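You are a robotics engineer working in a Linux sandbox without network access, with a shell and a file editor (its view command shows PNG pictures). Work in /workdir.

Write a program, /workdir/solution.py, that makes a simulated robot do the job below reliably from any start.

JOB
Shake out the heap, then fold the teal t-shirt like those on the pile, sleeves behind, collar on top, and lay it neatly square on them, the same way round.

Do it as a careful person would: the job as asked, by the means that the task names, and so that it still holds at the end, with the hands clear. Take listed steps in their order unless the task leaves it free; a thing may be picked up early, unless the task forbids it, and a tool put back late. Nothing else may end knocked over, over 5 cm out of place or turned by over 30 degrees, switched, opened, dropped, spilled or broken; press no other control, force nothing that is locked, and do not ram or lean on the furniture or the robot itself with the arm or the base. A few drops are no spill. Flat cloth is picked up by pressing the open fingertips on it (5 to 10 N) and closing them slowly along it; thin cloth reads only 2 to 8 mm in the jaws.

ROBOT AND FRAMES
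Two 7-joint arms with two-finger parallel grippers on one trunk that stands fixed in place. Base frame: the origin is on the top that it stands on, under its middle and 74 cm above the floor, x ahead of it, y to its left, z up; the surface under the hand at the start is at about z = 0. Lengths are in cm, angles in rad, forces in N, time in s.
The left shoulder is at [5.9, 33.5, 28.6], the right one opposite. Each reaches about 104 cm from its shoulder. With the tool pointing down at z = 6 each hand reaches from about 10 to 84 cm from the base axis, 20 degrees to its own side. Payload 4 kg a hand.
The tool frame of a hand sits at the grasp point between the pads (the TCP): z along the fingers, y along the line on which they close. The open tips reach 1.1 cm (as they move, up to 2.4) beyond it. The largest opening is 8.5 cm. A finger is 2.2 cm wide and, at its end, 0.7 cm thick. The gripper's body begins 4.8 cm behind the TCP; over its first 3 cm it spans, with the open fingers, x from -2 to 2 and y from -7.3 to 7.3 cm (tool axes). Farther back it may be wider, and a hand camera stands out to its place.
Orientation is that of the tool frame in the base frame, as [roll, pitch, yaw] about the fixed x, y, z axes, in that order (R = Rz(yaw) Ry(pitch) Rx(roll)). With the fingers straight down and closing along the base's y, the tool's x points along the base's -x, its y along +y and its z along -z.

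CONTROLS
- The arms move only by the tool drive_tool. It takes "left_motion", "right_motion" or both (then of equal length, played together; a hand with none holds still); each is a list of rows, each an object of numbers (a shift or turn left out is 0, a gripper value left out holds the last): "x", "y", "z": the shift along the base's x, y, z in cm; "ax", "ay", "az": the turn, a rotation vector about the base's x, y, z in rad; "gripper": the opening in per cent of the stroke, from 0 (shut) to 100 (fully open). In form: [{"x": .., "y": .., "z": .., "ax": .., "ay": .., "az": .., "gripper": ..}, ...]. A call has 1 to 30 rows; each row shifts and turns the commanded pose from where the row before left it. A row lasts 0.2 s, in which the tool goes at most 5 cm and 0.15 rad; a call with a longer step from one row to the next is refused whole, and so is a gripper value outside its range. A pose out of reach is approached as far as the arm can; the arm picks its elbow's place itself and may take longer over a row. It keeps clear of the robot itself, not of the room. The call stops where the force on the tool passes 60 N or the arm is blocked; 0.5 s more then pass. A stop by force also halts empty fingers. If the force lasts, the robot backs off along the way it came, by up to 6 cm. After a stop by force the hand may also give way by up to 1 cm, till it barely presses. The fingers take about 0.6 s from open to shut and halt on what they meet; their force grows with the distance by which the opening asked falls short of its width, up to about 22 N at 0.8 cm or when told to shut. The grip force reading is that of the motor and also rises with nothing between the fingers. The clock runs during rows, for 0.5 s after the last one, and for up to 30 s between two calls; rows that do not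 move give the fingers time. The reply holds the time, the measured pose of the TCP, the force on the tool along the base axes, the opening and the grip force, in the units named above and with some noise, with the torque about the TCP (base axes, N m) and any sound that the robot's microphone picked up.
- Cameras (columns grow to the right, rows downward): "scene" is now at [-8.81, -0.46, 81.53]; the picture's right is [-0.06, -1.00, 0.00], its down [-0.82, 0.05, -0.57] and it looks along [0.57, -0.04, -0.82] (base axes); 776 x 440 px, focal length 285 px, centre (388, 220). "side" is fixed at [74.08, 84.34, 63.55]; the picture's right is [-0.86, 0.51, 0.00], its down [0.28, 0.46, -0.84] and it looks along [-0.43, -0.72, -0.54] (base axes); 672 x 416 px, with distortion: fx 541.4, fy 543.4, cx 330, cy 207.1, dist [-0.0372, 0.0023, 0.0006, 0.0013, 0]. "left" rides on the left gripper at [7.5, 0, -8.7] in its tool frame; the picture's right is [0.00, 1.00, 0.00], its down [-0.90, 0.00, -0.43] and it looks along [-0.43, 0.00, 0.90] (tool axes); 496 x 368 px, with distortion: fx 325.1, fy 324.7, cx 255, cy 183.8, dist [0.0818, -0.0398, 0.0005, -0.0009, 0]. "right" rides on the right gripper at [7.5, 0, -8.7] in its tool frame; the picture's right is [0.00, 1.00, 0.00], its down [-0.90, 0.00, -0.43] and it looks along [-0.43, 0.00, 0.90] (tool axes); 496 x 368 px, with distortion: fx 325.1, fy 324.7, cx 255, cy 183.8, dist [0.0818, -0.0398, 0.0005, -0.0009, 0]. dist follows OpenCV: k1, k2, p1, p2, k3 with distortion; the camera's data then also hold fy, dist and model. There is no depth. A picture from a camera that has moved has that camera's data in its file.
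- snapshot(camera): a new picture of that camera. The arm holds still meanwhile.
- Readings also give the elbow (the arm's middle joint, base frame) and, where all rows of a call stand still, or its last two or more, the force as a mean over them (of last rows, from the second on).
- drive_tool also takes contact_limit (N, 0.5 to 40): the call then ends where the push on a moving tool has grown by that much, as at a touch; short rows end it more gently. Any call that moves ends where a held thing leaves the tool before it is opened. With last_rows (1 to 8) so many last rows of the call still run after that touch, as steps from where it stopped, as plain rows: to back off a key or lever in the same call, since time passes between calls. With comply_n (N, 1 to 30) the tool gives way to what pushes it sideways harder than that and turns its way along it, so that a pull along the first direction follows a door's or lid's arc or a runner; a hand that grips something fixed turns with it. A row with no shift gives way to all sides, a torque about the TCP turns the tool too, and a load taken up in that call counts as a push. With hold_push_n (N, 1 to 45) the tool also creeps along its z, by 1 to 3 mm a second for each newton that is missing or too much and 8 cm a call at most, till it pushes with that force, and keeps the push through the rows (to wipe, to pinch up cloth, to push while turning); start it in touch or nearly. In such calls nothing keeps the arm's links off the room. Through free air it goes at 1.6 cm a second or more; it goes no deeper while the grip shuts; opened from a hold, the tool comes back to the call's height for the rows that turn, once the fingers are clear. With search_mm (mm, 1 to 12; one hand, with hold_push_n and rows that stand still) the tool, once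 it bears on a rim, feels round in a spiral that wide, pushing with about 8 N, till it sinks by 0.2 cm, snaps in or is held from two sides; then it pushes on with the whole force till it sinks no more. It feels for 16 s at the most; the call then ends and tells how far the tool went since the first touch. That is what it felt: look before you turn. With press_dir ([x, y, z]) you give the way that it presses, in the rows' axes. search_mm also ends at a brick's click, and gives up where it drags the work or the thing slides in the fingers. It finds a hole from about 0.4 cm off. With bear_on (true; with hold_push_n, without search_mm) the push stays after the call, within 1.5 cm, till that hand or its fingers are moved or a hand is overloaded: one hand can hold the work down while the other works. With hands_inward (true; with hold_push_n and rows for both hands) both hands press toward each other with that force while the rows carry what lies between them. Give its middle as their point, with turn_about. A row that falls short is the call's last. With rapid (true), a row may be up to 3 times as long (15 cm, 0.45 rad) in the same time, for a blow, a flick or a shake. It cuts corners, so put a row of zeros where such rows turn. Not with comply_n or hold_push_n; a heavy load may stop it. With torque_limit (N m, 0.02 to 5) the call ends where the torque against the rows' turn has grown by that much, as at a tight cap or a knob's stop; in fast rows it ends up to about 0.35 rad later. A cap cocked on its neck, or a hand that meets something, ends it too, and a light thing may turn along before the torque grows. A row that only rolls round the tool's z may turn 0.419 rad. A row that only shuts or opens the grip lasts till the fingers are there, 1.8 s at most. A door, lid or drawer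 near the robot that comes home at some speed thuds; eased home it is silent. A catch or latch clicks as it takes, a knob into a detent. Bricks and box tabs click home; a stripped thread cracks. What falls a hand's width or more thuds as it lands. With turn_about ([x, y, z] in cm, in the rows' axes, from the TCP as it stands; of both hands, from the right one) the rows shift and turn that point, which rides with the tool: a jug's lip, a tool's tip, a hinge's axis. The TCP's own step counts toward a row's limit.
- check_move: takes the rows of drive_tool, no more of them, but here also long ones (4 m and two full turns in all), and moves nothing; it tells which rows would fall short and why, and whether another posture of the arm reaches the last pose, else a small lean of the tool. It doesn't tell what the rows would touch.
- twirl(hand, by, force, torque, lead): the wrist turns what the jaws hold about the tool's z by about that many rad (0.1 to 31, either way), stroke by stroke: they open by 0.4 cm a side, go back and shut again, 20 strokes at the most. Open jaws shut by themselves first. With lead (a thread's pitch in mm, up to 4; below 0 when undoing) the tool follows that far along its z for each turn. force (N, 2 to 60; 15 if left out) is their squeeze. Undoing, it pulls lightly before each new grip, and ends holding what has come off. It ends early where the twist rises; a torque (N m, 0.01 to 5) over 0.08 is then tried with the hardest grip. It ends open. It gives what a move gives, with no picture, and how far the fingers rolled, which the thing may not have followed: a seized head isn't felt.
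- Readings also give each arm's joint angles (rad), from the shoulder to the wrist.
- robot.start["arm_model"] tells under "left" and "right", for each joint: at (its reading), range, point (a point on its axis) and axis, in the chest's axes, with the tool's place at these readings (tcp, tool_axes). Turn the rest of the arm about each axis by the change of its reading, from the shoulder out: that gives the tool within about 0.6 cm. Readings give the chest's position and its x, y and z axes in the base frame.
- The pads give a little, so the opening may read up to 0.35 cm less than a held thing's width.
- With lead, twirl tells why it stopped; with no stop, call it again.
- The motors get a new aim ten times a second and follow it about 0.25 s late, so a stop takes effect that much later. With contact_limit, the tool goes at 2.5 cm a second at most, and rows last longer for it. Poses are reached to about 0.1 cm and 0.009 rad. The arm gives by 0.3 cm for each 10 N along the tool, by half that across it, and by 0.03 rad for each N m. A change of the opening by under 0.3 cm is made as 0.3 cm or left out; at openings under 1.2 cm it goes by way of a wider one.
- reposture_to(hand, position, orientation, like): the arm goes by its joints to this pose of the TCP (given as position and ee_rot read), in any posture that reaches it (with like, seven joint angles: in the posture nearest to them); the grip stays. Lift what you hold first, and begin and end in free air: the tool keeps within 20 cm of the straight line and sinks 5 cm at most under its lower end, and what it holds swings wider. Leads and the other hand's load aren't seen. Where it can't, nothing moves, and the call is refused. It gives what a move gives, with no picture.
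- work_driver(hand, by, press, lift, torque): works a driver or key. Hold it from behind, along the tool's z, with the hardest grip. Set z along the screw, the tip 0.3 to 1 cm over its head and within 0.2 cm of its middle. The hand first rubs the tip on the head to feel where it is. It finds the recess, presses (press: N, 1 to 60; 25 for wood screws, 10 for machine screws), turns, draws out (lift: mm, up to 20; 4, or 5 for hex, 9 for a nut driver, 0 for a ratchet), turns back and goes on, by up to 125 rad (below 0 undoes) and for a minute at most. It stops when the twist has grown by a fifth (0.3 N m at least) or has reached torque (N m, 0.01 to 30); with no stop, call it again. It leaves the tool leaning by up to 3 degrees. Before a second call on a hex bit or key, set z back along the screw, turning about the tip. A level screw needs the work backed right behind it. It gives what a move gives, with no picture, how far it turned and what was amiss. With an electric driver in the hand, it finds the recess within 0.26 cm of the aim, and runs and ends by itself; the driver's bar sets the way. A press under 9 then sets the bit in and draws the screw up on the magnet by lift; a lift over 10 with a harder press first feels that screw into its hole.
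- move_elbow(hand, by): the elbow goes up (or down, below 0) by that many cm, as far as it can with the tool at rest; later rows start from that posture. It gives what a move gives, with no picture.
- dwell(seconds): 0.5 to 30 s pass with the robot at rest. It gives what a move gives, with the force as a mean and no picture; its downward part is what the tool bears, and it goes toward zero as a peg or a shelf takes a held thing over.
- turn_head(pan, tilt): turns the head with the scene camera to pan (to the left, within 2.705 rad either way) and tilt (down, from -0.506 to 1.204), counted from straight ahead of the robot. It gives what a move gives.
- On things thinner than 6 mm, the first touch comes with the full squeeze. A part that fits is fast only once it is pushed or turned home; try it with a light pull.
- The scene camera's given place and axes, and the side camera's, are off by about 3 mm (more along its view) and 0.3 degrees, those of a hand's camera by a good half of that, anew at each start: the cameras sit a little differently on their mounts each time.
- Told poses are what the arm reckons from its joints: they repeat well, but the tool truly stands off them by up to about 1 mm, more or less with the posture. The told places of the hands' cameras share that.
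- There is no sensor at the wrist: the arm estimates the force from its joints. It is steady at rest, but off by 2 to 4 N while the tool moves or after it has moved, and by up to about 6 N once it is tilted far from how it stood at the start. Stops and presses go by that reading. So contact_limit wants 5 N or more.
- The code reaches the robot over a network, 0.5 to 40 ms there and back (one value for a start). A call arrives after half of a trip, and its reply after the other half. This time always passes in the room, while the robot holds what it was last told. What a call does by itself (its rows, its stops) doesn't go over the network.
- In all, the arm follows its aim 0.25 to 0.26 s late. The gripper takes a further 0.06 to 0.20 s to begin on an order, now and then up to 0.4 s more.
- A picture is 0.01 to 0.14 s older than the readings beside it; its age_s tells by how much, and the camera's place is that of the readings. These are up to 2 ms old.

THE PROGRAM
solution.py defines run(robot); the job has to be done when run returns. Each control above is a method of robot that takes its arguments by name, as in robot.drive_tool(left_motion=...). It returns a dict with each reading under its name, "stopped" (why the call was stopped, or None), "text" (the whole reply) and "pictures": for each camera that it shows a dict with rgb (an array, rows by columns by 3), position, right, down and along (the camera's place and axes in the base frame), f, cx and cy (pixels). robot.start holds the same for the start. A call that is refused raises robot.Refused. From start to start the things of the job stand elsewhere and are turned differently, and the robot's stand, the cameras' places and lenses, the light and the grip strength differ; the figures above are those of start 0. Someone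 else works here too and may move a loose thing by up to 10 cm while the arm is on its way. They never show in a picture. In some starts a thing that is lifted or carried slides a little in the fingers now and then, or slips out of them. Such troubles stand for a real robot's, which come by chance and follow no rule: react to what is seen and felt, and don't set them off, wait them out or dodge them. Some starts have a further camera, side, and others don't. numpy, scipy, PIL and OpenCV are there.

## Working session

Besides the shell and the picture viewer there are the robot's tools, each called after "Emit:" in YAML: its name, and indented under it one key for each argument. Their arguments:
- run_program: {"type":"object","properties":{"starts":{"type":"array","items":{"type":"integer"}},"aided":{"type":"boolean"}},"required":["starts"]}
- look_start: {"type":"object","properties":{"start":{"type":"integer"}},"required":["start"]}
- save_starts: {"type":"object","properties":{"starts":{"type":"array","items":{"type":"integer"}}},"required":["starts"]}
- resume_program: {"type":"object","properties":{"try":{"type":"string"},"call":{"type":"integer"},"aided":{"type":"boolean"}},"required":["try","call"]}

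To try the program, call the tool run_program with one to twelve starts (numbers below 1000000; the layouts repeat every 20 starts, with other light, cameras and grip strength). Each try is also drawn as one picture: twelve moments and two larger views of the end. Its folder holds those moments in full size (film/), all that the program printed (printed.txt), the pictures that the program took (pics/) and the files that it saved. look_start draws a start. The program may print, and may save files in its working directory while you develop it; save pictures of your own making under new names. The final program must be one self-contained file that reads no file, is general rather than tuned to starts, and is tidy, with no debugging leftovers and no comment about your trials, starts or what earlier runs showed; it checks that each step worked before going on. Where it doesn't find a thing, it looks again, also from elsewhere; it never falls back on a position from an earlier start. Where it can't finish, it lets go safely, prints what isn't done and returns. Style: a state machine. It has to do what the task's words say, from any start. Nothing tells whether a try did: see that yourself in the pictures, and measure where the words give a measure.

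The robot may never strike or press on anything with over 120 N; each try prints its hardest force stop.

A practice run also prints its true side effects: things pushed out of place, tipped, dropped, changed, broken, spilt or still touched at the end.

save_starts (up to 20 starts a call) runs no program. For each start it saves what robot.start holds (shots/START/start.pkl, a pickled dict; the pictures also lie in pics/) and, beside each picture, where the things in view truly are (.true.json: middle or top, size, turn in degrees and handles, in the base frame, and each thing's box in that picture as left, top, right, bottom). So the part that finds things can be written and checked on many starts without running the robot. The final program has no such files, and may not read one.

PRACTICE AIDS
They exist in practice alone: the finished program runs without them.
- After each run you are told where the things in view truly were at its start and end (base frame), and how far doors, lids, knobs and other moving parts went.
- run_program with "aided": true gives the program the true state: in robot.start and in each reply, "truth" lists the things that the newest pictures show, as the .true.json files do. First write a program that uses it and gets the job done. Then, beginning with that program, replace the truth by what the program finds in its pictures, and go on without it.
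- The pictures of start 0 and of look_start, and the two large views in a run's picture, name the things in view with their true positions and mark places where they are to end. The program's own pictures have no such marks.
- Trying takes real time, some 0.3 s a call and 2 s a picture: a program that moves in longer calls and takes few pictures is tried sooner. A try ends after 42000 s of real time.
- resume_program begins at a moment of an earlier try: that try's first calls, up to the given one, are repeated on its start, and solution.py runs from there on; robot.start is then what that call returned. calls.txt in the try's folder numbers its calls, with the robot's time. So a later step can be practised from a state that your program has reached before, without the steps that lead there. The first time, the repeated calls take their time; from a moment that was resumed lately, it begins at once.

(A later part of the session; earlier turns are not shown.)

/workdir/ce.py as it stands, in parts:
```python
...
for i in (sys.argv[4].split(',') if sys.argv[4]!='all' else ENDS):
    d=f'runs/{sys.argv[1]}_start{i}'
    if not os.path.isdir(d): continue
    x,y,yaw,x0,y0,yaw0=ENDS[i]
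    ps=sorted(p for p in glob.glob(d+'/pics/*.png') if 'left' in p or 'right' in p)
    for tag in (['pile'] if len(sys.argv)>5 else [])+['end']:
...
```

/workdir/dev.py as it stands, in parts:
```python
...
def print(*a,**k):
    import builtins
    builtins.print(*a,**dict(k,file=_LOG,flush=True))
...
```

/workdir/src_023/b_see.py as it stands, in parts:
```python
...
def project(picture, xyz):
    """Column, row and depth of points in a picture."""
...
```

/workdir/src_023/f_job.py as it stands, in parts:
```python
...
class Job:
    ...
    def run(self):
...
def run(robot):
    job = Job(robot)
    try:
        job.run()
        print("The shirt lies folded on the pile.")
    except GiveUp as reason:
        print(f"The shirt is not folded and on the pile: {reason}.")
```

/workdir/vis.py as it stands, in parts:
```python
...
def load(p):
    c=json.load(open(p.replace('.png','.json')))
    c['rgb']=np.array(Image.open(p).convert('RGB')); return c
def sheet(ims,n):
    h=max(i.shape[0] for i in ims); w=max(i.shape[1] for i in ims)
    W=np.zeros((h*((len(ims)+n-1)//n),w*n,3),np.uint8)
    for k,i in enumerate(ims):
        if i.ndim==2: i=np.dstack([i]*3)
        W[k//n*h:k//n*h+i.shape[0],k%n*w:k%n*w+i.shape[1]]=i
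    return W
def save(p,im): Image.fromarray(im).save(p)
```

```bash
cd /workdir && cat src/e_plan.py
```

```text
# ---------------------------------------------------------------- planning
# Tracks are the ways (2, n, 6) of two pinched points, in pattern axes or in those of a lay.
# The last two poses of a track that lays cloth down are those by which the open hand leaves it.

AT_TIP, AT_END, AT_CORNER = Pinch(55, 1.4, 2.8), Pinch(50, 1.1, 2.4), Pinch(44, 0.7)
AT_SIDE, AT_HEM, AT_FOLD, ON_PILE = Pinch(42, 0.7, 0.6), Pinch(42, 0.9, 0.8), Pinch(62, 1.3, 1.5), Pinch(60, 2.0)
GRIP_SPACING = 7.5           # of the hands from the middle line, where they hold an end of the folded shirt
SPLAY = 0.1                  # the lean that keeps the wrists apart there
BOARD_RIM = np.array([2.7, 1.3])         # by so much the board is longer and wider than the shirts on it
# How far outside the half width each side is creased at hem and sleeve; a narrow hem stays hidden behind the chest.
TAPER = {1: np.array([0.0, 0.7]), -1: np.array([-1.2, 1.4])}
LANE = np.array([[-9, 23.0], [9, 23], [9, -31], [-9, -31]])          # the shirt drawn out by one hand
LANE_ENDS = np.array([[0, 21.0], [0, -29]])
SHEET = np.array([[-27, 23.0], [27, 23], [16, -9], [-16, -9]])       # the shirt laid down by its two ends


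class Hold:
    """Two corners by which the shirt is hung up.

    They are pinched at insets, and the cloth then hangs from the points, so deep and so far beyond the hands.
    It is pulled no wider than widest, shaken with so many strokes and dragged so far as it is laid down."""

    def __init__(self, corners, insets, points, depth, overhang, widest, strokes, drag):
        self.corners, self.insets, self.points = np.array(corners), np.array(insets), np.array(points)
        self.depth, self.overhang, self.span = depth, overhang, length(self.points[1] - self.points[0])
        self.widest, self.strokes, self.drag = widest, strokes, drag

    def axes(self, side):
        """The points on one side of the pattern, the line through them and the way out of the shirt."""
        points = on_side(self.points, side)
        line = unit(points[1] - points[0])
        return points, line, left_of(line) * np.sign(left_of(line) @ (points[0] - MIDDLE))

    def side_for(self, line, front):
        """The side whose lay puts the front down, for hands along a line and the way that the front faces."""
        _, own_line, out = self.axes(1)
        return int(np.sign((left_of(own_line) @ out) * (left_of(line) @ front)))

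    def tracks(self, side, span):
        points, line, out = self.axes(side)
        ends = points.mean(0) + np.outer([-0.5, 0.5], line * span)
        return np.array([lay_track(end, out, self.depth, heading_of(line), self.drag, sign * line)
                         for sign, end in zip((1, -1), ends)])


BY_SIDE = Hold([HEM, CUFF], [[-0.7, 1.6], [-1.7, -0.6]], [[15.0, 1.4], [19.6, 41.8]],
               depth=47.0, overhang=2.0, widest=39.8, strokes=1, drag=5.0)
BY_HEM = Hold([HEM, -HEM], [[-1.5, 0.7], [1.5, 0.7]], [[15.4, 2.4], [-15.4, 2.4]],
              depth=43.0, overhang=5.0, widest=32.8, strokes=0, drag=6.0)
BY_SHOULDERS = Hold([SEAM, SEAM * [-1, 1]], [[-0.3, -1.2], [0.3, -1.2]], [[16.0, 41.8], [-16.0, 41.8]],
                    depth=42.0, overhang=5.0, widest=33.0, strokes=1, drag=5.0)


def carried(start, end, shares):
    """Poses (2, n, 6) on the way between two pairs of poses, which keep their distance as the pair turns."""
    shares, lines = np.asarray(shares, float), [pair[1, :2] - pair[0, :2] for pair in (start, end)]
    way = start[:, None] + (end - start)[:, None] * shares[:, None]
    half = 0.5 * np.interp(shares, [0, 1], length(np.array(lines)))[:, None] * direction(
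        heading_of(lines[0]) + shares * wrap(heading_of(lines[1]) - heading_of(lines[0])))
    way[..., :2] = way[..., :2].mean(0) + np.array([-half, half])
    return way


def with_leaving(track, off, rise, up=(0.0, 0.0)):
    """The track, and then the poses that draw the open fingers off the cloth and up, with these level shifts."""
    clear = shifted(track[-1], off, rise)
    return np.r_[track, [clear, shifted(clear, up, 6.0)]]


def lay_track(end, way, depth, heading, drag, inward=(0.0, 0.0)):
    """Lays cloth that hangs depth below the hand along the way, so that the hand ends at end.

    The hand leaves inward, which frees a finger that has got between the two plies."""
    back = np.array([depth + drag, depth + drag, 0.5 * depth + 0.7 * drag, 5.0, 0.0])
    z = np.array([depth + 5.0, depth + 1.0, 0.5 * depth, 3.5, 1.0])
    return with_leaving(poses(end - back[:, None] * way, z, heading), way + inward, 1.5, inward)


def arc(start, end, floor, heading, lean=(0.0, 0.0)):
    """A track over a half circle from start to end, which it reaches at the height floor."""
    turn = np.linspace(0, np.pi, 7)
    way, radius = unit(np.subtract(end, start)), length(np.subtract(end, start)) / 2
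    z = 0.85 * radius * np.sin(turn) + floor * np.minimum(turn, 1.0)
    return poses(start + way * radius * (1 - np.cos(turn))[:, None], z, heading, lean)


def side_fold_tracks(side, starts=None, half=10.2):
    """Folds one side over onto the back, from starts at its hem and its sleeve, for a half width."""
    starts = on_side([[16.4, 1.5], [22.0, 35.0]], side) if starts is None else starts
    crease = np.c_[side * (half + TAPER[side]), starts[:, 1]]
    inward = side * left_of(unit(crease[1] - crease[0]))
    ends = mirrored(starts + AT_SIDE.half_width * inward, inward, crease[0] @ inward)
    return np.array([with_leaving(arc(start, end, 1.3, np.pi / 2), 5.0 * inward, 0.5) for start, end in zip(starts, ends)])


def half_fold_tracks(hem=(-1.0, -1.0), crease=22.0, spacing=7.9):
    """Folds the hem up to the shoulders."""
    tracks = []
    for side, edge in zip((1, -1), hem):
        start, end = [side * spacing, edge + AT_HEM.inset], [side * spacing, 2 * crease - edge - AT_HEM.gathered]
        tracks.append(with_leaving(arc(start, end, 1.8, 0.0, lean_towards([-side, 0], SPLAY)), [0.0, 2.5], 0.3))
    return np.array(tracks)


def pair(along, z, lean=0.0):
    """Tracks of both hands on an end of the folded shirt; along and lean may differ between the hands."""
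    along, lean = (np.broadcast_to(values, (2, len(z))) for values in (along, lean))
    return np.array([poses(np.c_[np.full(len(z), side * GRIP_SPACING), along[i]], z, 0.0,
                           lean_towards([-side, 0], SPLAY) + lean_towards([0, 1.0], lean[i]))
                     for i, side in enumerate((1, -1))])


def lifting_tracks(fold=(22.0, 22.0)):
    """Lifts the folded shirt by its fold till it hangs."""
    along = np.array(fold)[:, None] + AT_FOLD.inset + [0.0, 1.0, 2.0, 1.0]
    return pair(along, [0.0, 5.0, 15.0, 27.0], [0.1, 0.1, 0.0, 0.0])


def stacking_tracks(top, end, leans):
    """Lays the hanging folded shirt from the collar end of a pile that is top high, till the hands are at end."""
    along = np.r_[-7.0, end * np.array([0.0, 0.36, 0.68, 0.86, 1.0])]
    z = top + np.array([20.7, 18.0, 14.0, 7.5, 4.0, 2.2])
    tracks = pair(along, z, np.outer(leans, [0.0, 0.2, 0.6, 1.0, 1.0, 1.0]))
    return np.array([with_leaving(track, [0.0, 2.5], 1.0) for track in tracks])


LEANS = list(itertools.product((0.0, 0.3, 0.55), repeat=2))


def dotted(polygon):
    """Points on and within a polygon."""
    rim = np.concatenate([np.linspace(a, b, int(length(b - a) / 4) + 1, endpoint=False)
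                          for a, b in zip(polygon, np.roll(polygon, -1, 0))])
    centre = polygon.mean(0)
    return np.r_[rim, centre + 0.6 * (rim[::2] - centre), [centre]]


def merit(*margins):
    """Margins as one figure, in which the tightest counts most."""
    return -2 * np.log(np.sum(np.exp(-np.array(margins) / 2), axis=0))


class Planner:
    """Chooses where on the free table the shirt is laid."""

    def __init__(self, table, pile):
        distances = np.array([length(PLACES - SHOULDER[hand][:2]) for hand in HANDS]).min(0)
        self.pile, self.off_pile = pile, -signed_distance(filled(pile.footprint(BOARD_RIM)))
        self.on_table = signed_distance(table)
        self.room = signed_distance(table & ~filled(pile.footprint(1.3)) & (length(PLACES) > 7.5)
                                    & (PLACES[..., 0] > 0.0) & (distances > 6.0) & (distances < 71.0))
        self.lanes = self.places(LANE, [(LANE_ENDS[0], LANE_ENDS[1] + [u, 0]) for u in (-4, 4)])
        self.sheets = self.places(SHEET, [SHEET[:2], SHEET[1:3], SHEET[::3], SHEET[2:]])
        stackings = pile.frame.tracks(np.array([stacking_tracks(pile.top, 19.5, leans) for leans in LEANS]))
        self.first = max(HANDS, key=lambda hand: best_margin(stackings, [hand]).max())
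        flats, clearance = self.roomy(np.clip(PATTERN, [-22, 0], [22, 99]) * [1, 1.03] - [0, 0.5], 5, 24)
        askew = np.abs(wrap(flats.neck - pile.frame.neck))
        lay = self.margin(flats.tracks(BY_HEM.tracks(1, 34.0)[:, [0, 4]]))
        self.flats = self.best_of(flats, merit(clearance + 1.0, lay + 2.0, *self.folding_margins(flats)) - 1.5 * askew)
        self.best_flat = Frame(self.flats[0].middle[0], self.flats[0].neck[0])
        spreads, clearance = self.roomy(np.clip(PATTERN, [-23, 0], [23, 42]), 10, 24)
        lift = self.margin(spreads.tracks(poses(BY_HEM.points[:, None], [0.0, 12.0])))
        turn = np.abs(wrap(spreads.neck - self.best_flat.neck))
        self.spreads = self.best_of(spreads, merit(clearance, lift, 8 * (1.7 - turn)))

    def clear(self, tracks):
        """How far the fingertips on tracks (..., 2, n, 6) keep off the pile."""
        return np.maximum(sample(self.off_pile, tracks[..., :2]) - 2.0,
                          tracks[..., 2] - self.pile.top - 1.0).min((-1, -2))

    def margin(self, tracks, firsts=HANDS):
        return np.minimum(best_margin(tracks, firsts), self.clear(tracks) + 1.0)

    def places(self, polygon, pairs):
        """Frames for a shape of the shirt, and their merit where it is to be pinched again at pairs of points."""
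        frames, clearance = self.roomy(polygon, 15, 50)
        tracks = [frames.tracks(poses(np.array(pair), 0.0, heading_of(pair[1] - pair[0]))[:, None]) for pair in pairs]
        return self.best_of(frames, merit(clearance, *(self.margin(track) for track in tracks)))

    @staticmethod
    def best_of(frames, merits):
        best = np.argsort(-merits)[:160]
        return Frame(frames.middle[best], frames.neck[best]), merits[best]

    def roomy(self, polygon, step, keep):
        """For each turn, the few frames in which a polygon has the most room, and that room."""
        middles = PLACES[::8, ::8][self.room[::8, ::8] > -30].reshape(-1, 2)
        middles = middles[(middles[:, 0] > 8) & (np.abs(middles[:, 1]) < 45)]
        points, found = dotted(polygon) - MIDDLE, []
        for neck in np.radians(np.arange(0, 360, step)):
            room = sample(self.room, middles[:, None] + turned(points, neck - np.pi / 2))
            clearance = room.min(1) + 0.02 * np.minimum(room, 8).mean(1)
            found += [(*middles[i], neck, clearance[i]) for i in np.argsort(-clearance)[:keep]]
        found = np.array(found)
        found = found[found[:, 3] > min(found[:, 3].max(), 2.0) - 5.0]
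        return Frame(found[:, :2], found[:, 2]), found[:, 3]

    def folding_margins(self, frames):
        """The margins of the folds, and of taking the folded shirt to the pile."""
        for tracks in (side_fold_tracks(1), side_fold_tracks(-1), half_fold_tracks()):
            yield self.margin(frames.tracks(tracks[:, [0, 3, 6]]))
        yield self.margin(frames.tracks(lifting_tracks()[:, ::3]), [self.first])
        yield 8 * (1.6 - np.abs(wrap(frames.neck - self.pile.frame.neck)))

    def stacking(self, frame, fold, end):
        """The margin and the paths that take the folded shirt by its fold and lay it on the pile."""
        lifting, options = frame.tracks(lifting_tracks(fold)), []
        for leans in LEANS:
            laying = self.pile.frame.tracks(stacking_tracks(self.pile.top, end, leans))
            laying[..., 3] = lifting[0, 0, 3] + wrap(laying[0, 0, 3] - lifting[0, 0, 3])
            between = carried(lifting[:, -1], laying[:, 0], [0.33, 0.67])
            margin, paths = both_hands(np.concatenate([lifting, between, laying], 1), self.first)
            options.append((min(margin, 1.0) - 0.5 * sum(leans), margin, paths))
        return max(options, key=lambda option: option[0])[1:]

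    def lane(self, hand):
        """The path on which one hand draws the hanging shirt out over the table."""
        frames, merits = self.lanes
        paths = frames.tracks(lay_track(MIDDLE, np.array([0.0, 1.0]), 54.0, 0.0, 3.0))
        paths[..., 3] = azimuth(hand, paths)
        paths = reaching(hand, paths)
        margin = ease({hand: finer(paths), HANDS[hand == "left"]: PARKED[HANDS[hand == "left"]][None, None]})
        inland = sample(self.on_table, paths[:, 0, :2]) - 4.0
        return paths[merit(merits, margin, inland, self.clear(paths[:, None])).argmax()]

    def two_hand_lay(self, places, tracks, first, now, overhang=0.0):
        """The best lay at one of the places for hands that are at the poses now, with the hand first on track 0."""
        hands = (first, HANDS[first == "left"])
        tracks = places[0].tracks(tracks)
        line = heading_of(now[hands[1]][:2] - now[hands[0]][:2])
        turn = wrap(heading_of(tracks[:, 1, 0, :2] - tracks[:, 0, 0, :2]) - line)
        paths = {}
        for i, hand in enumerate(hands):
            tracks[:, i, :, 3] = (now[hand][3] + turn)[:, None]
            paths[hand] = reaching(hand, tracks[:, i])
        whole = {hand: finer(np.concatenate([np.broadcast_to(now[hand], path[:, :1].shape), path[:, [0, 2, 5]]], 1))
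                 for hand, path in paths.items()}
        ends = tracks[:, :, 0, :2]
        beyond = overhang * unit(ends[:, 1] - ends[:, 0])
        off_mast = length(np.linspace(ends[:, 0] - beyond, ends[:, 1] + beyond, 12)).min(0) - 3.0
        margin = ease(whole)
        margin += np.minimum(margin, 0.0)
        merits = merit(places[1], margin, self.clear(tracks) + 1.0, off_mast, 10 * (1.9 - np.abs(turn)))
        best = merits.argmax()
        return merits[best], {hand: path[best] for hand, path in paths.items()}, best

    def sheet_lay(self, now):
        """The best lay of the shirt that hangs between its two ends."""
        half = length(now["left"][:2] - now["right"][:2]) / 2
        tracks = np.array([lay_track(MIDDLE + [sign * half, 0], np.array([0.0, 1.0]), 33.0, 0.0, 5.0, [-sign, 0])
                           for sign in (-1, 1)])
        return max((self.two_hand_lay(self.sheets, tracks, hand, now) for hand in HANDS), key=lambda lay: lay[0])

    def flat_lay(self, hold, now, first, side):
        """The best lay of the shirt that hangs open."""
        tracks = hold.tracks(side, length(now["left"][:2] - now["right"][:2]))
        places = self.spreads if hold is BY_SIDE else self.flats
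        return self.two_hand_lay(places, tracks, first, now, hold.overhang)
```

```bash
cd /workdir && cat src/d_arms.py
```

```text
# ---------------------------------------------------------------- moving

STEADY, BRISK, FAST, JERK = 3.2, 4.8, 9.0, 14.5      # cm a row
TRAVEL_HEIGHT = 16.0
STROKE, PRESS, CLOSING_ROWS = 8.5, 7.0, 8
LEAST_HOLD = 0.08                                    # the jaws' opening that tells of cloth in them
PARKED = {"left": poses((42, 44), 28, 0.0), "right": poses((42, -44), 28, 0.0)}
INLAND = np.array([28.0, 0.0])                       # a place far from the table's edges
PARKED_JOINTS = [-0.3, 0.35, 0.0, 1.7, 0.0, 1.1, 0.3]


class Setback(Exception):
    """A step has not worked; the job goes on from what is seen then."""


class Pinch:
    """A way to pinch cloth: the jaws' opening in per cent, their height before they press, and the inset from the edge."""

    def __init__(self, opening, hover, inset=0.0):
        self.opening, self.hover, self.inset = opening, hover, inset
        self.half_width = STROKE * opening / 200
        self.gathered = inset + self.half_width          # how much of the edge it takes between the jaws


def leg(goals=None, speed=BRISK, rows=1, grip=None):
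    """A straight stretch to the poses {hand: pose}; grip is an opening for the hands of the move."""
    return goals or {}, speed, rows, grip


def at(paths, index):
    return {hand: path[index] for hand, path in paths.items()}


def moved(goals, xy=(0.0, 0.0), z=0.0):
    return {hand: shifted(pose, xy, z) for hand, pose in goals.items()}


def inland(goals, rise):
    """The poses raised and drawn in from the table's edge, so that no cloth is dragged over it."""
    shift = 0.25 * (INLAND - np.mean(list(goals.values()), axis=0)[:2])
    return {hand: in_reach(hand, reaching(hand, pose)) for hand, pose in moved(goals, shift, rise).items()}


def shaking(goals, strokes, depth):
    return [leg(rows=1)] + [leg(moved(goals, z=-depth), JERK), leg(goals, JERK)] * strokes


class Arms:
    """Both arms, with the poses that they were last told."""

    def __init__(self, robot):
        self.robot, self.reading, self.pose = robot, robot.start, {}
        for hand in HANDS:
            roll = self.reading[hand + "_joint angles"][6] * (-1 if hand == "left" else 1)
            place = np.array(self.reading[hand + "_position"])
            self.pose[hand] = poses(place[:2], place[2], azimuth(hand, place) + roll)
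            self.pose[hand] = self.measured(hand)

    def measured(self, hand):
        axes = Rotation.from_euler("xyz", self.reading[hand + "_ee_rot"]).as_matrix()
        tip = np.array(self.reading[hand + "_position"]) + TCP_TO_TIP * axes[:, 2]
        lean = lean_towards(axes[:2, 2], np.arctan2(length(axes[:2, 2]), -axes[2, 2]))
        upright = Rotation.from_rotvec(at_height(-lean, 0.0)).apply(axes[:, 0])
        told = self.pose[hand][3]
        return poses(tip[:2], tip[2], told + wrap(heading_of(upright) - told), lean)

    def opening(self, hand):
        return self.reading[hand + "_grip_width"]

    def drive(self, rows, **options):
        self.reading = self.robot.drive_tool(**{h + "_motion": r for h, r in rows.items()}, **options)
        return self.reading["stopped"]

    def steps(self, start, goal, count):
        """The shifts and turns of count equal steps."""
        way = np.linspace(start, goal, count + 1)
        axes = tool_axes(way)
        turns = Rotation.from_matrix(axes[1:] @ np.swapaxes(axes[:-1], 1, 2)).as_rotvec()
        return np.diff(way[:, :3] - TCP_TO_TIP * axes[..., 2], axis=0), turns

    def rows_for(self, legs, hands):
        """The rows of each hand for legs, the leg that each row belongs to, and the poses at the end."""
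        rows, owners, here = {hand: [] for hand in hands}, [], dict(self.pose)
        for number, (goals, speed, count, grip) in enumerate(legs):
            there = {hand: np.array(goals.get(hand, here[hand])) for hand in hands}
            for pose in there.values():
                pose[2] = max(pose[2], 0.0)
            most_turn = 0.145 if speed <= BRISK else 0.3
            while True:
                steps = {hand: self.steps(here[hand], there[hand], count) for hand in hands}
                excess = max(max(length(shifts).max() / speed, length(turns).max() / most_turn)
                             for shifts, turns in steps.values())
                if excess <= 1:
                    break
                count = max(count + 1, int(count * excess))
            for hand, (shifts, turns) in steps.items():
                for step in np.round(np.c_[shifts, turns], 5):
                    row = dict(zip(("x", "y", "z", "ax", "ay", "az"), map(float, step)))
                    rows[hand].append(row if grip is None else dict(row, gripper=grip))
            owners += [number] * count
            here.update(there)
        return rows, owners, here

    def move(self, *legs, **options):
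        """Runs legs, skipping a goal on the way that is out of reach.

        Raises Setback where the arms miss the last goal or are stopped, save by a contact limit."""
        hands = [hand for hand in HANDS if any(hand in goals for goals, *_ in legs)]
        rows, owners, end = self.rows_for(legs, hands)
        rapid = {"rapid": True} if any(speed > BRISK for _, speed, *_ in legs) else {}
        for first in range(0, len(owners), 30):
            stopped = self.drive({hand: r[first:first + 30] for hand, r in rows.items()}, **options, **rapid)
            short = re.search(r"out of reach[^\n]*?row (\d+)", self.reading["text"])
            if stopped or short:
                break
        self.pose = end
        miss = max(length((self.measured(hand) - end[hand])[:3]) for hand in hands)
        if stopped or short or miss > 2.5:
            self.settle(hands)
        if stopped and "contact_limit" not in options:
            raise Setback(stopped)
        if not stopped and short:
            rest = legs[owners[first + int(short[1]) - 1] + 1:]
            if any(goals for goals, *_ in rest):
                return self.move(*rest, **options)
        if not stopped and miss > 2.5:
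            raise Setback("an arm fell short of its goal")
        return stopped

    def settle(self, hands):
        """Takes the measured poses as the told ones."""
        for hand in hands:
            self.pose[hand] = self.measured(hand)

    def unwound(self, paths):
        """The paths with whole turns taken off their headings, so that the last joints can follow."""
        result = {}
        for hand, path in paths.items():
            roll = np.unwrap(path[:, 3] - np.unwrap(azimuth(hand, path)))
            turns = np.round((roll.max() + roll.min()) / (4 * np.pi))
            result[hand] = path - poses((0, 0), 0, 2 * np.pi * turns)
        return result

    def route(self, goals, grip=None):
        """Legs that take empty hands over everything on the table to their goals."""
        start = dict(self.pose, **self.lifted({hand: self.pose[hand] for hand in goals}))
        end = dict(start, **self.lifted(goals))
        routes = [[start, end]]
        for hand, other in (HANDS, HANDS[::-1]):
            routes.append([start, {hand: end[hand], other: start[other]}, end])
            routes.append([start, {hand: end[hand], other: PARKED[other]}, end])
        routes.append([start, PARKED, end])

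        def margin(route):
            return ease({hand: np.concatenate([np.linspace(a[hand], b[hand], 8)
                                               for a, b in zip(route, route[1:])]) for hand in HANDS})

        best = max(routes, key=lambda route: min(margin(route), 1.0) - 0.01 * len(route))
        return [leg(stop, FAST, grip=grip if i else None) for i, stop in enumerate(best)]

    def travel(self, goals, grip=None):
        self.move(*self.route(goals, grip=grip))

    def twisted(self, hand):
        return abs(self.reading[hand + "_joint angles"][2]) > 0.9

    def park(self):
        """Takes both hands out of the head camera's view, and gives twisted arms their plain posture."""
        try:
            self.travel(PARKED, grip=100)
        except Setback as setback:
            print(f"On the way to the side: {setback}")
        for hand in HANDS:
            if self.twisted(hand) or length((self.measured(hand) - PARKED[hand])[:4]) > 2.5:
                self.reading = self.robot.reposture_to(
                    hand=hand, position=shifted(PARKED[hand], z=TCP_TO_TIP)[:3].tolist(), like=PARKED_JOINTS,
                    orientation=Rotation.from_matrix(tool_axes(PARKED[hand])).as_euler("xyz").tolist())
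                self.pose[hand] = PARKED[hand]
                self.settle([hand])

    def approach(self, goals, pinch):
        """Brings the open fingertips to hover over the goals, with the elbows up."""
        above = moved(goals, z=pinch.hover)
        everyone = dict(PARKED, **{hand: in_reach(hand, pose) for hand, pose in moved(above, z=4.0).items()})
        self.move(*self.route(everyone, grip=pinch.opening), leg(everyone, FAST), leg(above, 2.1))
        for hand in goals:
            wrist = above[hand][:3] - WRIST_TO_TIP * pointing(above[hand][4:])
            if self.twisted(hand) and elbow_for(hand, wrist)[2] > self.reading[hand + "_elbow"][2] + 3.0:
                self.reading = self.robot.move_elbow(hand=hand, by=30.0)

    def pinch(self, hands, pinch):
        """Presses the hovering fingertips on the cloth and closes them slowly.

        The closing rows sway by a trifle, as a row at rest would wait for the fingers."""
        rows = [{"z": 0.0}] * int(4 + 3.5 * pinch.hover)
        rows += [{"x": 0.08 * (-1) ** i, "gripper": max(pinch.opening * (1 - i / CLOSING_ROWS), 0.0)}
                 for i in range(1, CLOSING_ROWS + 3)]
        stopped = self.drive({hand: rows for hand in hands}, hold_push_n=PRESS, press_dir=[0, 0, -1])
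        self.settle(hands)
        for hand in hands:
            self.pose[hand][2] -= 0.25
        if stopped:
            raise Setback(stopped)
        if not all(map(self.holds, hands)):
            self.drive({hand: [{"gripper": 0.0}] for hand in hands})

    def follow(self, paths, speeds, opening):
        """Takes held cloth along the last stretches of paths, lets go of it and draws the fingers off."""
        self.move(*[leg(at(paths, i - len(speeds) - 2), speed) for i, speed in enumerate(speeds)])
        self.check_hold(paths)
        off, up = ({hand: in_reach(hand, path[i]) for hand, path in paths.items()} for i in (-2, -1))
        self.move(leg(at(paths, -3), grip=opening), leg(off, 1.5), leg(up), leg(inland(up, 8.0), grip=100))
        self.shed(paths)

    @staticmethod
    def lifted(goals, height=TRAVEL_HEIGHT):
        return {hand: in_reach(hand, shifted(pose, z=height - pose[2])) if pose[2] < height else pose
                for hand, pose in goals.items()}

    def shed(self, hands):
        """Lifts the open hands, and shakes them for as long as cloth is seen to follow."""
        for _ in range(3):
            before = [View([self.picture(hand)], 3.0) for hand in hands]
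            high = inland({hand: self.pose[hand] for hand in hands}, 10.0)
            self.move(leg(high, FAST))
            if not any(View([self.picture(hand)], 3.0).differs(view) for hand, view in zip(hands, before)):
                return
            print("Cloth has caught on a finger.")
            self.move(*shaking(high, 2, 10.0))

    def release(self, hands):
        """Opens the hands where they are and lifts them off the cloth."""
        shut = [hand for hand in hands if self.opening(hand) < 3.0]
        if shut:
            self.drive({hand: [{"gripper": 50}] for hand in shut})
            self.settle(shut)
            self.move(leg(self.lifted({hand: self.pose[hand] for hand in shut}, 8.0)),
                      leg(self.lifted({hand: self.pose[hand] for hand in shut}), rows=2, grip=100))
            self.shed(shut)

    def holds(self, hand):
        return LEAST_HOLD < self.opening(hand) < 2.5

    def check_hold(self, hands):
        for hand in hands:
            if not self.holds(hand):
                raise Setback(f"the {hand} hand holds no cloth")

    def picture(self, camera):
        picture = dict(self.robot.snapshot(camera=camera)["pictures"][camera])
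        spheres = [MAST[:6]]
        for hand in HANDS:
            body = arm_spheres(hand, self.measured(hand), np.array(self.reading[hand + "_elbow"]))
            spheres.append(body[:10] if hand == camera else body)
        picture["free"] = unblocked(picture, np.concatenate(spheres), camera in HANDS)
        return picture

    def overhead(self, points, heights=(40, 46, 52, 58, 64, 70)):
        """A picture straight down on the points, taken from a little behind them, with the hand that can best."""
        if any(map(self.twisted, HANDS)):
            self.park()
        middle, best = (points.min(0) + points.max(0)) / 2, None
        choices = np.meshgrid(np.linspace(-2.2, 2.2, 17), np.linspace(-0.05, 0.25, 4), heights)
        roll, back, height = (choice.ravel() for choice in choices)
        for hand in HANDS:
            other = HANDS[hand == "left"]
            heading = heading_of(middle - SHOULDER[hand][:2]) + roll
            ways = direction(heading)
            camera = middle - (back * height)[:, None] * ways
            options = poses(camera, height, heading, lean_towards(ways, CAMERA_TILT))
            options[:, :3] -= tool_axes(options) @ CAMERA_ON_HAND
            sights = (points - camera[:, None]) / height[:, None, None]
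            up, aside = np.sum(sights * ways[:, None], -1), np.abs(np.sum(sights * left_of(ways)[:, None], -1))
            framed = np.min([0.68 - aside, 0.5 - np.abs(up), np.maximum(up + 0.1, 0.28 - aside)], axis=(0, 2))
            wrist = options[:, :2] - WRIST_TO_TIP * pointing(options[:, 4:])[:, :2]
            margin = np.min([ease({hand: options[:, None], other: PARKED[other][None, None]}) - 1.0,
                             0.5 * (length(wrist - SHOULDER[hand][:2]) - 16), 0.5 * framed * height], axis=0)
            margin = np.minimum(margin, 1.5) - 0.2 * np.abs(roll) - 0.03 * height
            if best is None or margin.max() > best[0]:
                best = margin.max(), hand, options[margin.argmax()]
        self.travel(dict(PARKED, **{best[1]: best[2]}), grip=100)
        return best[1], self.picture(best[1])
```

```bash
cd /workdir && cat src/b_see.py; cat > oe.py <<'E'
import sys,glob,os
from vis import *
# oe.py batch starts count ncols size: the last overhead pictures (before the pile check) of clean runs, top view turned to the neck
rows=[]; S=int(sys.argv[5])
for i in sys.argv[2].split(','):
    d=f'runs/{sys.argv[1]}_start{i}'; ims=[]
    ps=sorted(p for p in glob.glob(d+'/pics/*.png') if 'left' in p or 'right' in p)[:-2]
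    for p in ps:
        c=load(p)
        if c['along'][2]>-0.995 or c['position'][2]<38: continue
        rgb=c['rgb'].astype(int); teal=(rgb[...,1]>rgb[...,0]*1.6+8)&(rgb[...,2]>rgb[...,0]*1.6+8)
        mid=np.array(c['position'][:2]); R=32; ang=np.radians(130)
        V,U=np.meshgrid(np.linspace(R,-R,S),np.linspace(R,-R,S),indexing='ij'); e=np.array([np.cos(ang),np.sin(ang)]); f=np.array([-e[1],e[0]])
        mid=np.array([34.,-1.])
        P=mid+V[...,None]*e+U[...,None]*f; u,v=project(c,np.concatenate([P,np.full((S,S,1),0.5)],-1))
        im=cv2.remap(c['rgb'],u.astype(np.float32),v.astype(np.float32),cv2.INTER_CUBIC)
        im=np.clip(im*1.35,0,255).astype(np.uint8)
        if np.linalg.norm(np.array(c['position'][:2])-[29,41])<12: continue
        cv2.putText(im,f"s{i} {os.path.basename(p)[:-4]}",(2,12),0,0.45,(255,255,0),1); ims.append(im)
    n=int(sys.argv[3]); ims=ims[-n:]; rows+=[np.zeros((S,S,3),np.uint8)]*(n-len(ims))+ims
save('v/a.png',sheet(rows,int(sys.argv[4]))); print(len(rows))
E
python3 oe.py 023 101,110,109,103 5 5 330
```

```text
# ---------------------------------------------------------------- seeing
# Pictures are laid flat onto a map of the table: index [i, j] is the place ORIGIN + CELL * (i, j).

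CELL = 0.25
ORIGIN = np.array([-15.0, -75.0])
MAP_SHAPE = (440, 600)
PLACES = ORIGIN + CELL * np.moveaxis(np.indices(MAP_SHAPE), 0, -1)


def to_map(xy):
    return (np.asarray(xy, float) - ORIGIN) / CELL


def sample(layer, xy):
    index = np.clip(np.rint(to_map(xy)).astype(int), 0, np.array(MAP_SHAPE) - 1)
    return layer[index[..., 0], index[..., 1]]


def filled(polygon):
    mask = np.zeros(MAP_SHAPE, np.uint8)
    cv2.fillPoly(mask, [np.rint(to_map(polygon)[:, ::-1] * 16).astype(np.int32)], 1, shift=4)
    return mask > 0


def disc(radius):
    size = 2 * int(round(radius / CELL)) + 1
    return cv2.getStructuringElement(cv2.MORPH_ELLIPSE, (size, size))


def morph(mask, operation, radius):
    return cv2.morphologyEx(mask.astype(np.uint8), operation, disc(radius)) > 0


def signed_distance(mask):
    """Distance in cm from the mask's edge, positive inside."""
    inside = mask.astype(np.uint8)
    distance = [cv2.distanceTransform(m, cv2.DIST_L2, 5) for m in (inside, 1 - inside)]
    return CELL * np.where(mask, distance[0] - 0.5, 0.5 - distance[1])


def blobs(mask, least_area):
    """The connected parts of a mask with their holes filled, largest first."""
    contours, _ = cv2.findContours(mask.astype(np.uint8), cv2.RETR_EXTERNAL, cv2.CHAIN_APPROX_NONE)
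    parts = []
    for contour in sorted(contours, key=cv2.contourArea, reverse=True):
        if cv2.contourArea(contour) * CELL ** 2 >= least_area:
            parts.append(cv2.drawContours(np.zeros(mask.shape, np.uint8), [contour], 0, 1, -1) > 0)
    return parts


def outline(mask):
    contours, _ = cv2.findContours(mask.astype(np.uint8), cv2.RETR_EXTERNAL, cv2.CHAIN_APPROX_NONE)
    return ORIGIN + CELL * np.concatenate(contours)[:, 0, ::-1]


def hull(points):
    return cv2.convexHull(np.asarray(points, np.float32))[:, 0].astype(float)


def area(mask):
    return np.count_nonzero(mask) * CELL ** 2


def project(picture, xyz):
    """Column, row and depth of points in a picture."""
    offset = np.asarray(xyz, float) - picture["position"]
    depth = offset @ np.asarray(picture["along"])
    ahead = np.maximum(depth, 1.0)
    x, y = offset @ np.asarray(picture["right"]) / ahead, offset @ np.asarray(picture["down"]) / ahead
    lost = depth < 1.0
    if picture.get("dist") is not None:
        k1, k2, p1, p2, k3 = picture["dist"]
        r2 = x * x + y * y
        lost = lost | (r2 > 1.4)
        gain = 1 + r2 * (k1 + r2 * (k2 + r2 * k3))
        x, y = (x * gain + 2 * p1 * x * y + p2 * (r2 + 2 * x * x),
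                y * gain + p1 * (r2 + 2 * y * y) + 2 * p2 * x * y)
    column = picture["cx"] + picture["f"] * x
    row = picture["cy"] + picture.get("fy", picture["f"]) * y
    return np.where(lost, -1e3, column), np.where(lost, -1e3, row), depth


def unblocked(picture, spheres, on_hand):
    """The pixels of a picture that neither the spheres nor a hand camera's open fingers hide."""
    free = np.ones(picture["rgb"].shape[:2], np.uint8)
    pinhole = dict(picture, dist=None)
    for sphere in spheres:
        sight = sphere[:3] - picture["position"]
        across = unit(np.cross(sight, picture["right"]))
        turn = np.linspace(0, 2 * np.pi, 12, endpoint=False)[:, None]
        rim = sphere[:3] + 1.15 * sphere[3] * (np.cos(turn) * across
                                               + np.sin(turn) * unit(np.cross(sight, across)))
        column, row, depth = project(pinhole, rim)
        if depth.min() > 8:
            cv2.fillConvexPoly(free, np.rint(np.c_[column, row]).astype(np.int32), 0)
    if on_hand:
        row, column = np.indices(free.shape)
        free[(row > picture["cy"] + 0.11 * picture["f"])
             & (np.abs(column - picture["cx"]) > 0.29 * picture["f"])] = 0
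    free[:2] = free[-2:] = free[:, :2] = free[:, -2:] = 0
    return free


def without(picture, corners):
    """The picture with the convex body that has these corners blanked out."""
    column, row, _ = project(dict(picture, dist=None), corners)
    free = picture["free"].copy()
    cv2.fillConvexPoly(free, np.rint(hull(np.c_[column, row])).astype(np.int32), 0)
    return dict(picture, free=free)


def resample(picture, xyz):
    """Colours that a picture shows at the points xyz (rows, columns, 3), and where it shows any."""
    column, row, _ = (a.astype(np.float32) for a in project(picture, xyz))
    colour = cv2.remap(picture["rgb"], column, row, cv2.INTER_LINEAR)
    seen = cv2.remap(picture["free"], column, row, cv2.INTER_NEAREST) > 0
    return cv2.GaussianBlur(colour.astype(np.float32), (0, 0), 0.7) + 1, seen


def is_teal(colour):
    r, g, b = np.moveaxis(colour, -1, 0)
    return (r < 0.62 * np.minimum(g, b)) & (g > 22) & (b < 1.4 * g) & (g < 1.3 * b)


def is_yellow(colour):
    r, g, b = np.moveaxis(colour, -1, 0)
    return (b < 0.64 * g) & (b * r < 0.64 * g * g) & (r > 0.8 * g) & (r < 1.4 * g) & (g > 60)


def is_wood(colour):
    r, g, b = np.moveaxis(colour, -1, 0)
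    return (r > 1.03 * g) & (r < 1.6 * g) & (b < 0.88 * g) & (r > 1.28 * b)


class View:
    """Pictures laid flat at a height; the first picture that shows a place counts."""

    def __init__(self, pictures, height):
        self.colour = np.ones(MAP_SHAPE + (3,), np.float32)
        self.seen = np.zeros(MAP_SHAPE, bool)
        for picture in reversed(pictures):
            colour, seen = resample(picture, at_height(PLACES, height))
            self.colour[seen] = colour[seen]
            self.seen |= seen
        self.teal = is_teal(self.colour) & self.seen
        self.yellow = is_yellow(self.colour) & self.seen

    def differs(self, other):
        """Whether cloth lies elsewhere in another view."""
        return morph((self.teal ^ other.teal) & self.seen & other.seen, cv2.MORPH_OPEN, 1.5).any()


def find_table(view):
    """The table top: the hull of the even grey that lies in front of the mast."""
    chroma = view.colour / view.colour[..., 1:2]
    near = view.seen & ~view.teal & (length(PLACES - [18, 0]) < 22)
    tint, level = np.median(chroma[near], 0), np.median(view.colour[near][:, 1])
    grey = (view.seen & (np.abs(chroma - tint).max(-1) < 0.09)
            & (np.abs(np.log(view.colour[..., 1] / level)) < 0.55))
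    parts = [p for p in blobs(morph(grey, cv2.MORPH_OPEN, 1.5), 100) if (p & near).any()]
    return filled(hull(np.concatenate([outline(p) for p in parts]))) if parts else None


def rectangle(mask):
    """Middle, angle and sizes of the rectangle that fits a mask, unmoved by small ears."""
    points = PLACES[mask]
    some = points[::5]

    def extent(cloud, angle):
        return np.percentile(turned(cloud, -angle), [2, 98], axis=0)

    angles = np.radians(np.arange(0, 90, 3.0))
    for step in (0.5, None):
        angle = min(angles, key=lambda a: np.prod(np.diff(extent(some, a), axis=0)))
        if step:
            angles = angle + np.radians(np.arange(-3, 3.1, step))
    low, high = extent(points, angle)
    return turned((low + high) / 2, angle), angle, (high - low) / 0.96
20
```

View /workdir/v/a.png

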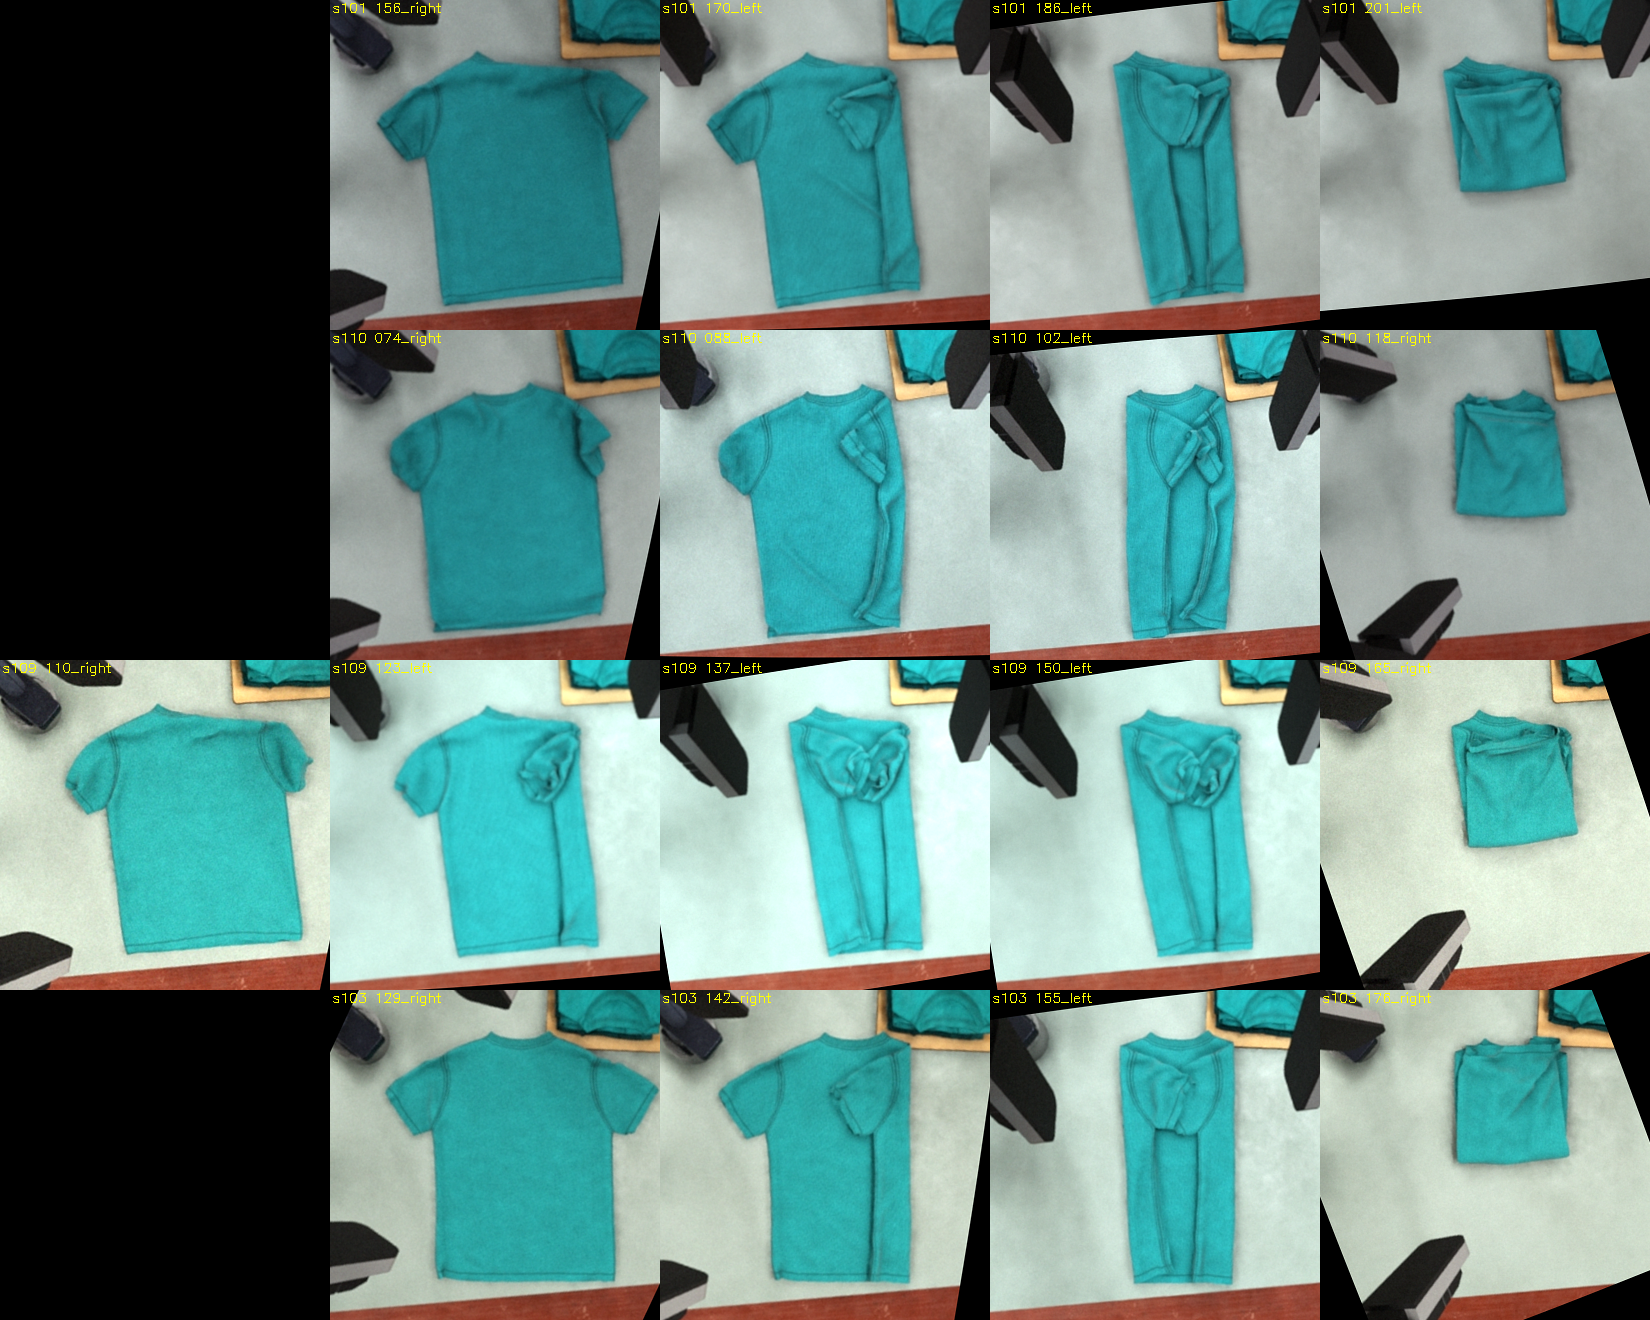

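```bash
cd /workdir && python3 - <<'E'
import subprocess
from vis import *
ims=[]
for s in ['100,102,104','105,107,108,111']:
    pass
subprocess.run('python3 oe.py 023 100,102,104,105,107,108,111 4 8 240',shell=True)
E
for i in 100 101 102 103 104 105 106 107 108 109 110 111; do echo -n "$i: "; grep -c . runs/023_start$i/calls.txt; done | tr '\n' ' '; head -30 runs/023_start110/calls.txt | cut -c1-150
```

```text
28
100: 167 101: 189 102: 183 103: 172 104: 133 105: 117 106: 410 107: 210 108: 217 109: 159 110: 118 111: 116 1 1.2 s turn_head
2 4.6 s drive_tool
3 8.4 s reposture_to
4 8.4 s snapshot
5 11.8 s drive_tool
6 11.8 s snapshot
7 13.6 s drive_tool
8 13.6 s snapshot
9 20.7 s drive_tool
10 20.7 s snapshot
11 20.7 s snapshot
12 24.6 s drive_tool
13 24.6 s snapshot
14 34.6 s drive_tool
15 40.8 s drive_tool
16 44.7 s drive_tool
17 47.8 s drive_tool
18 47.8 s snapshot
19 48.7 s drive_tool
20 48.7 s snapshot
21 51.6 s drive_tool
22 51.6 s snapshot
23 51.7 s snapshot
24 56.3 s drive_tool
25 56.3 s snapshot
26 67.0 s drive_tool
27 70.8 s drive_tool
28 73.1 s drive_tool
29 74.8 s drive_tool
30 77.5 s drive_tool
```

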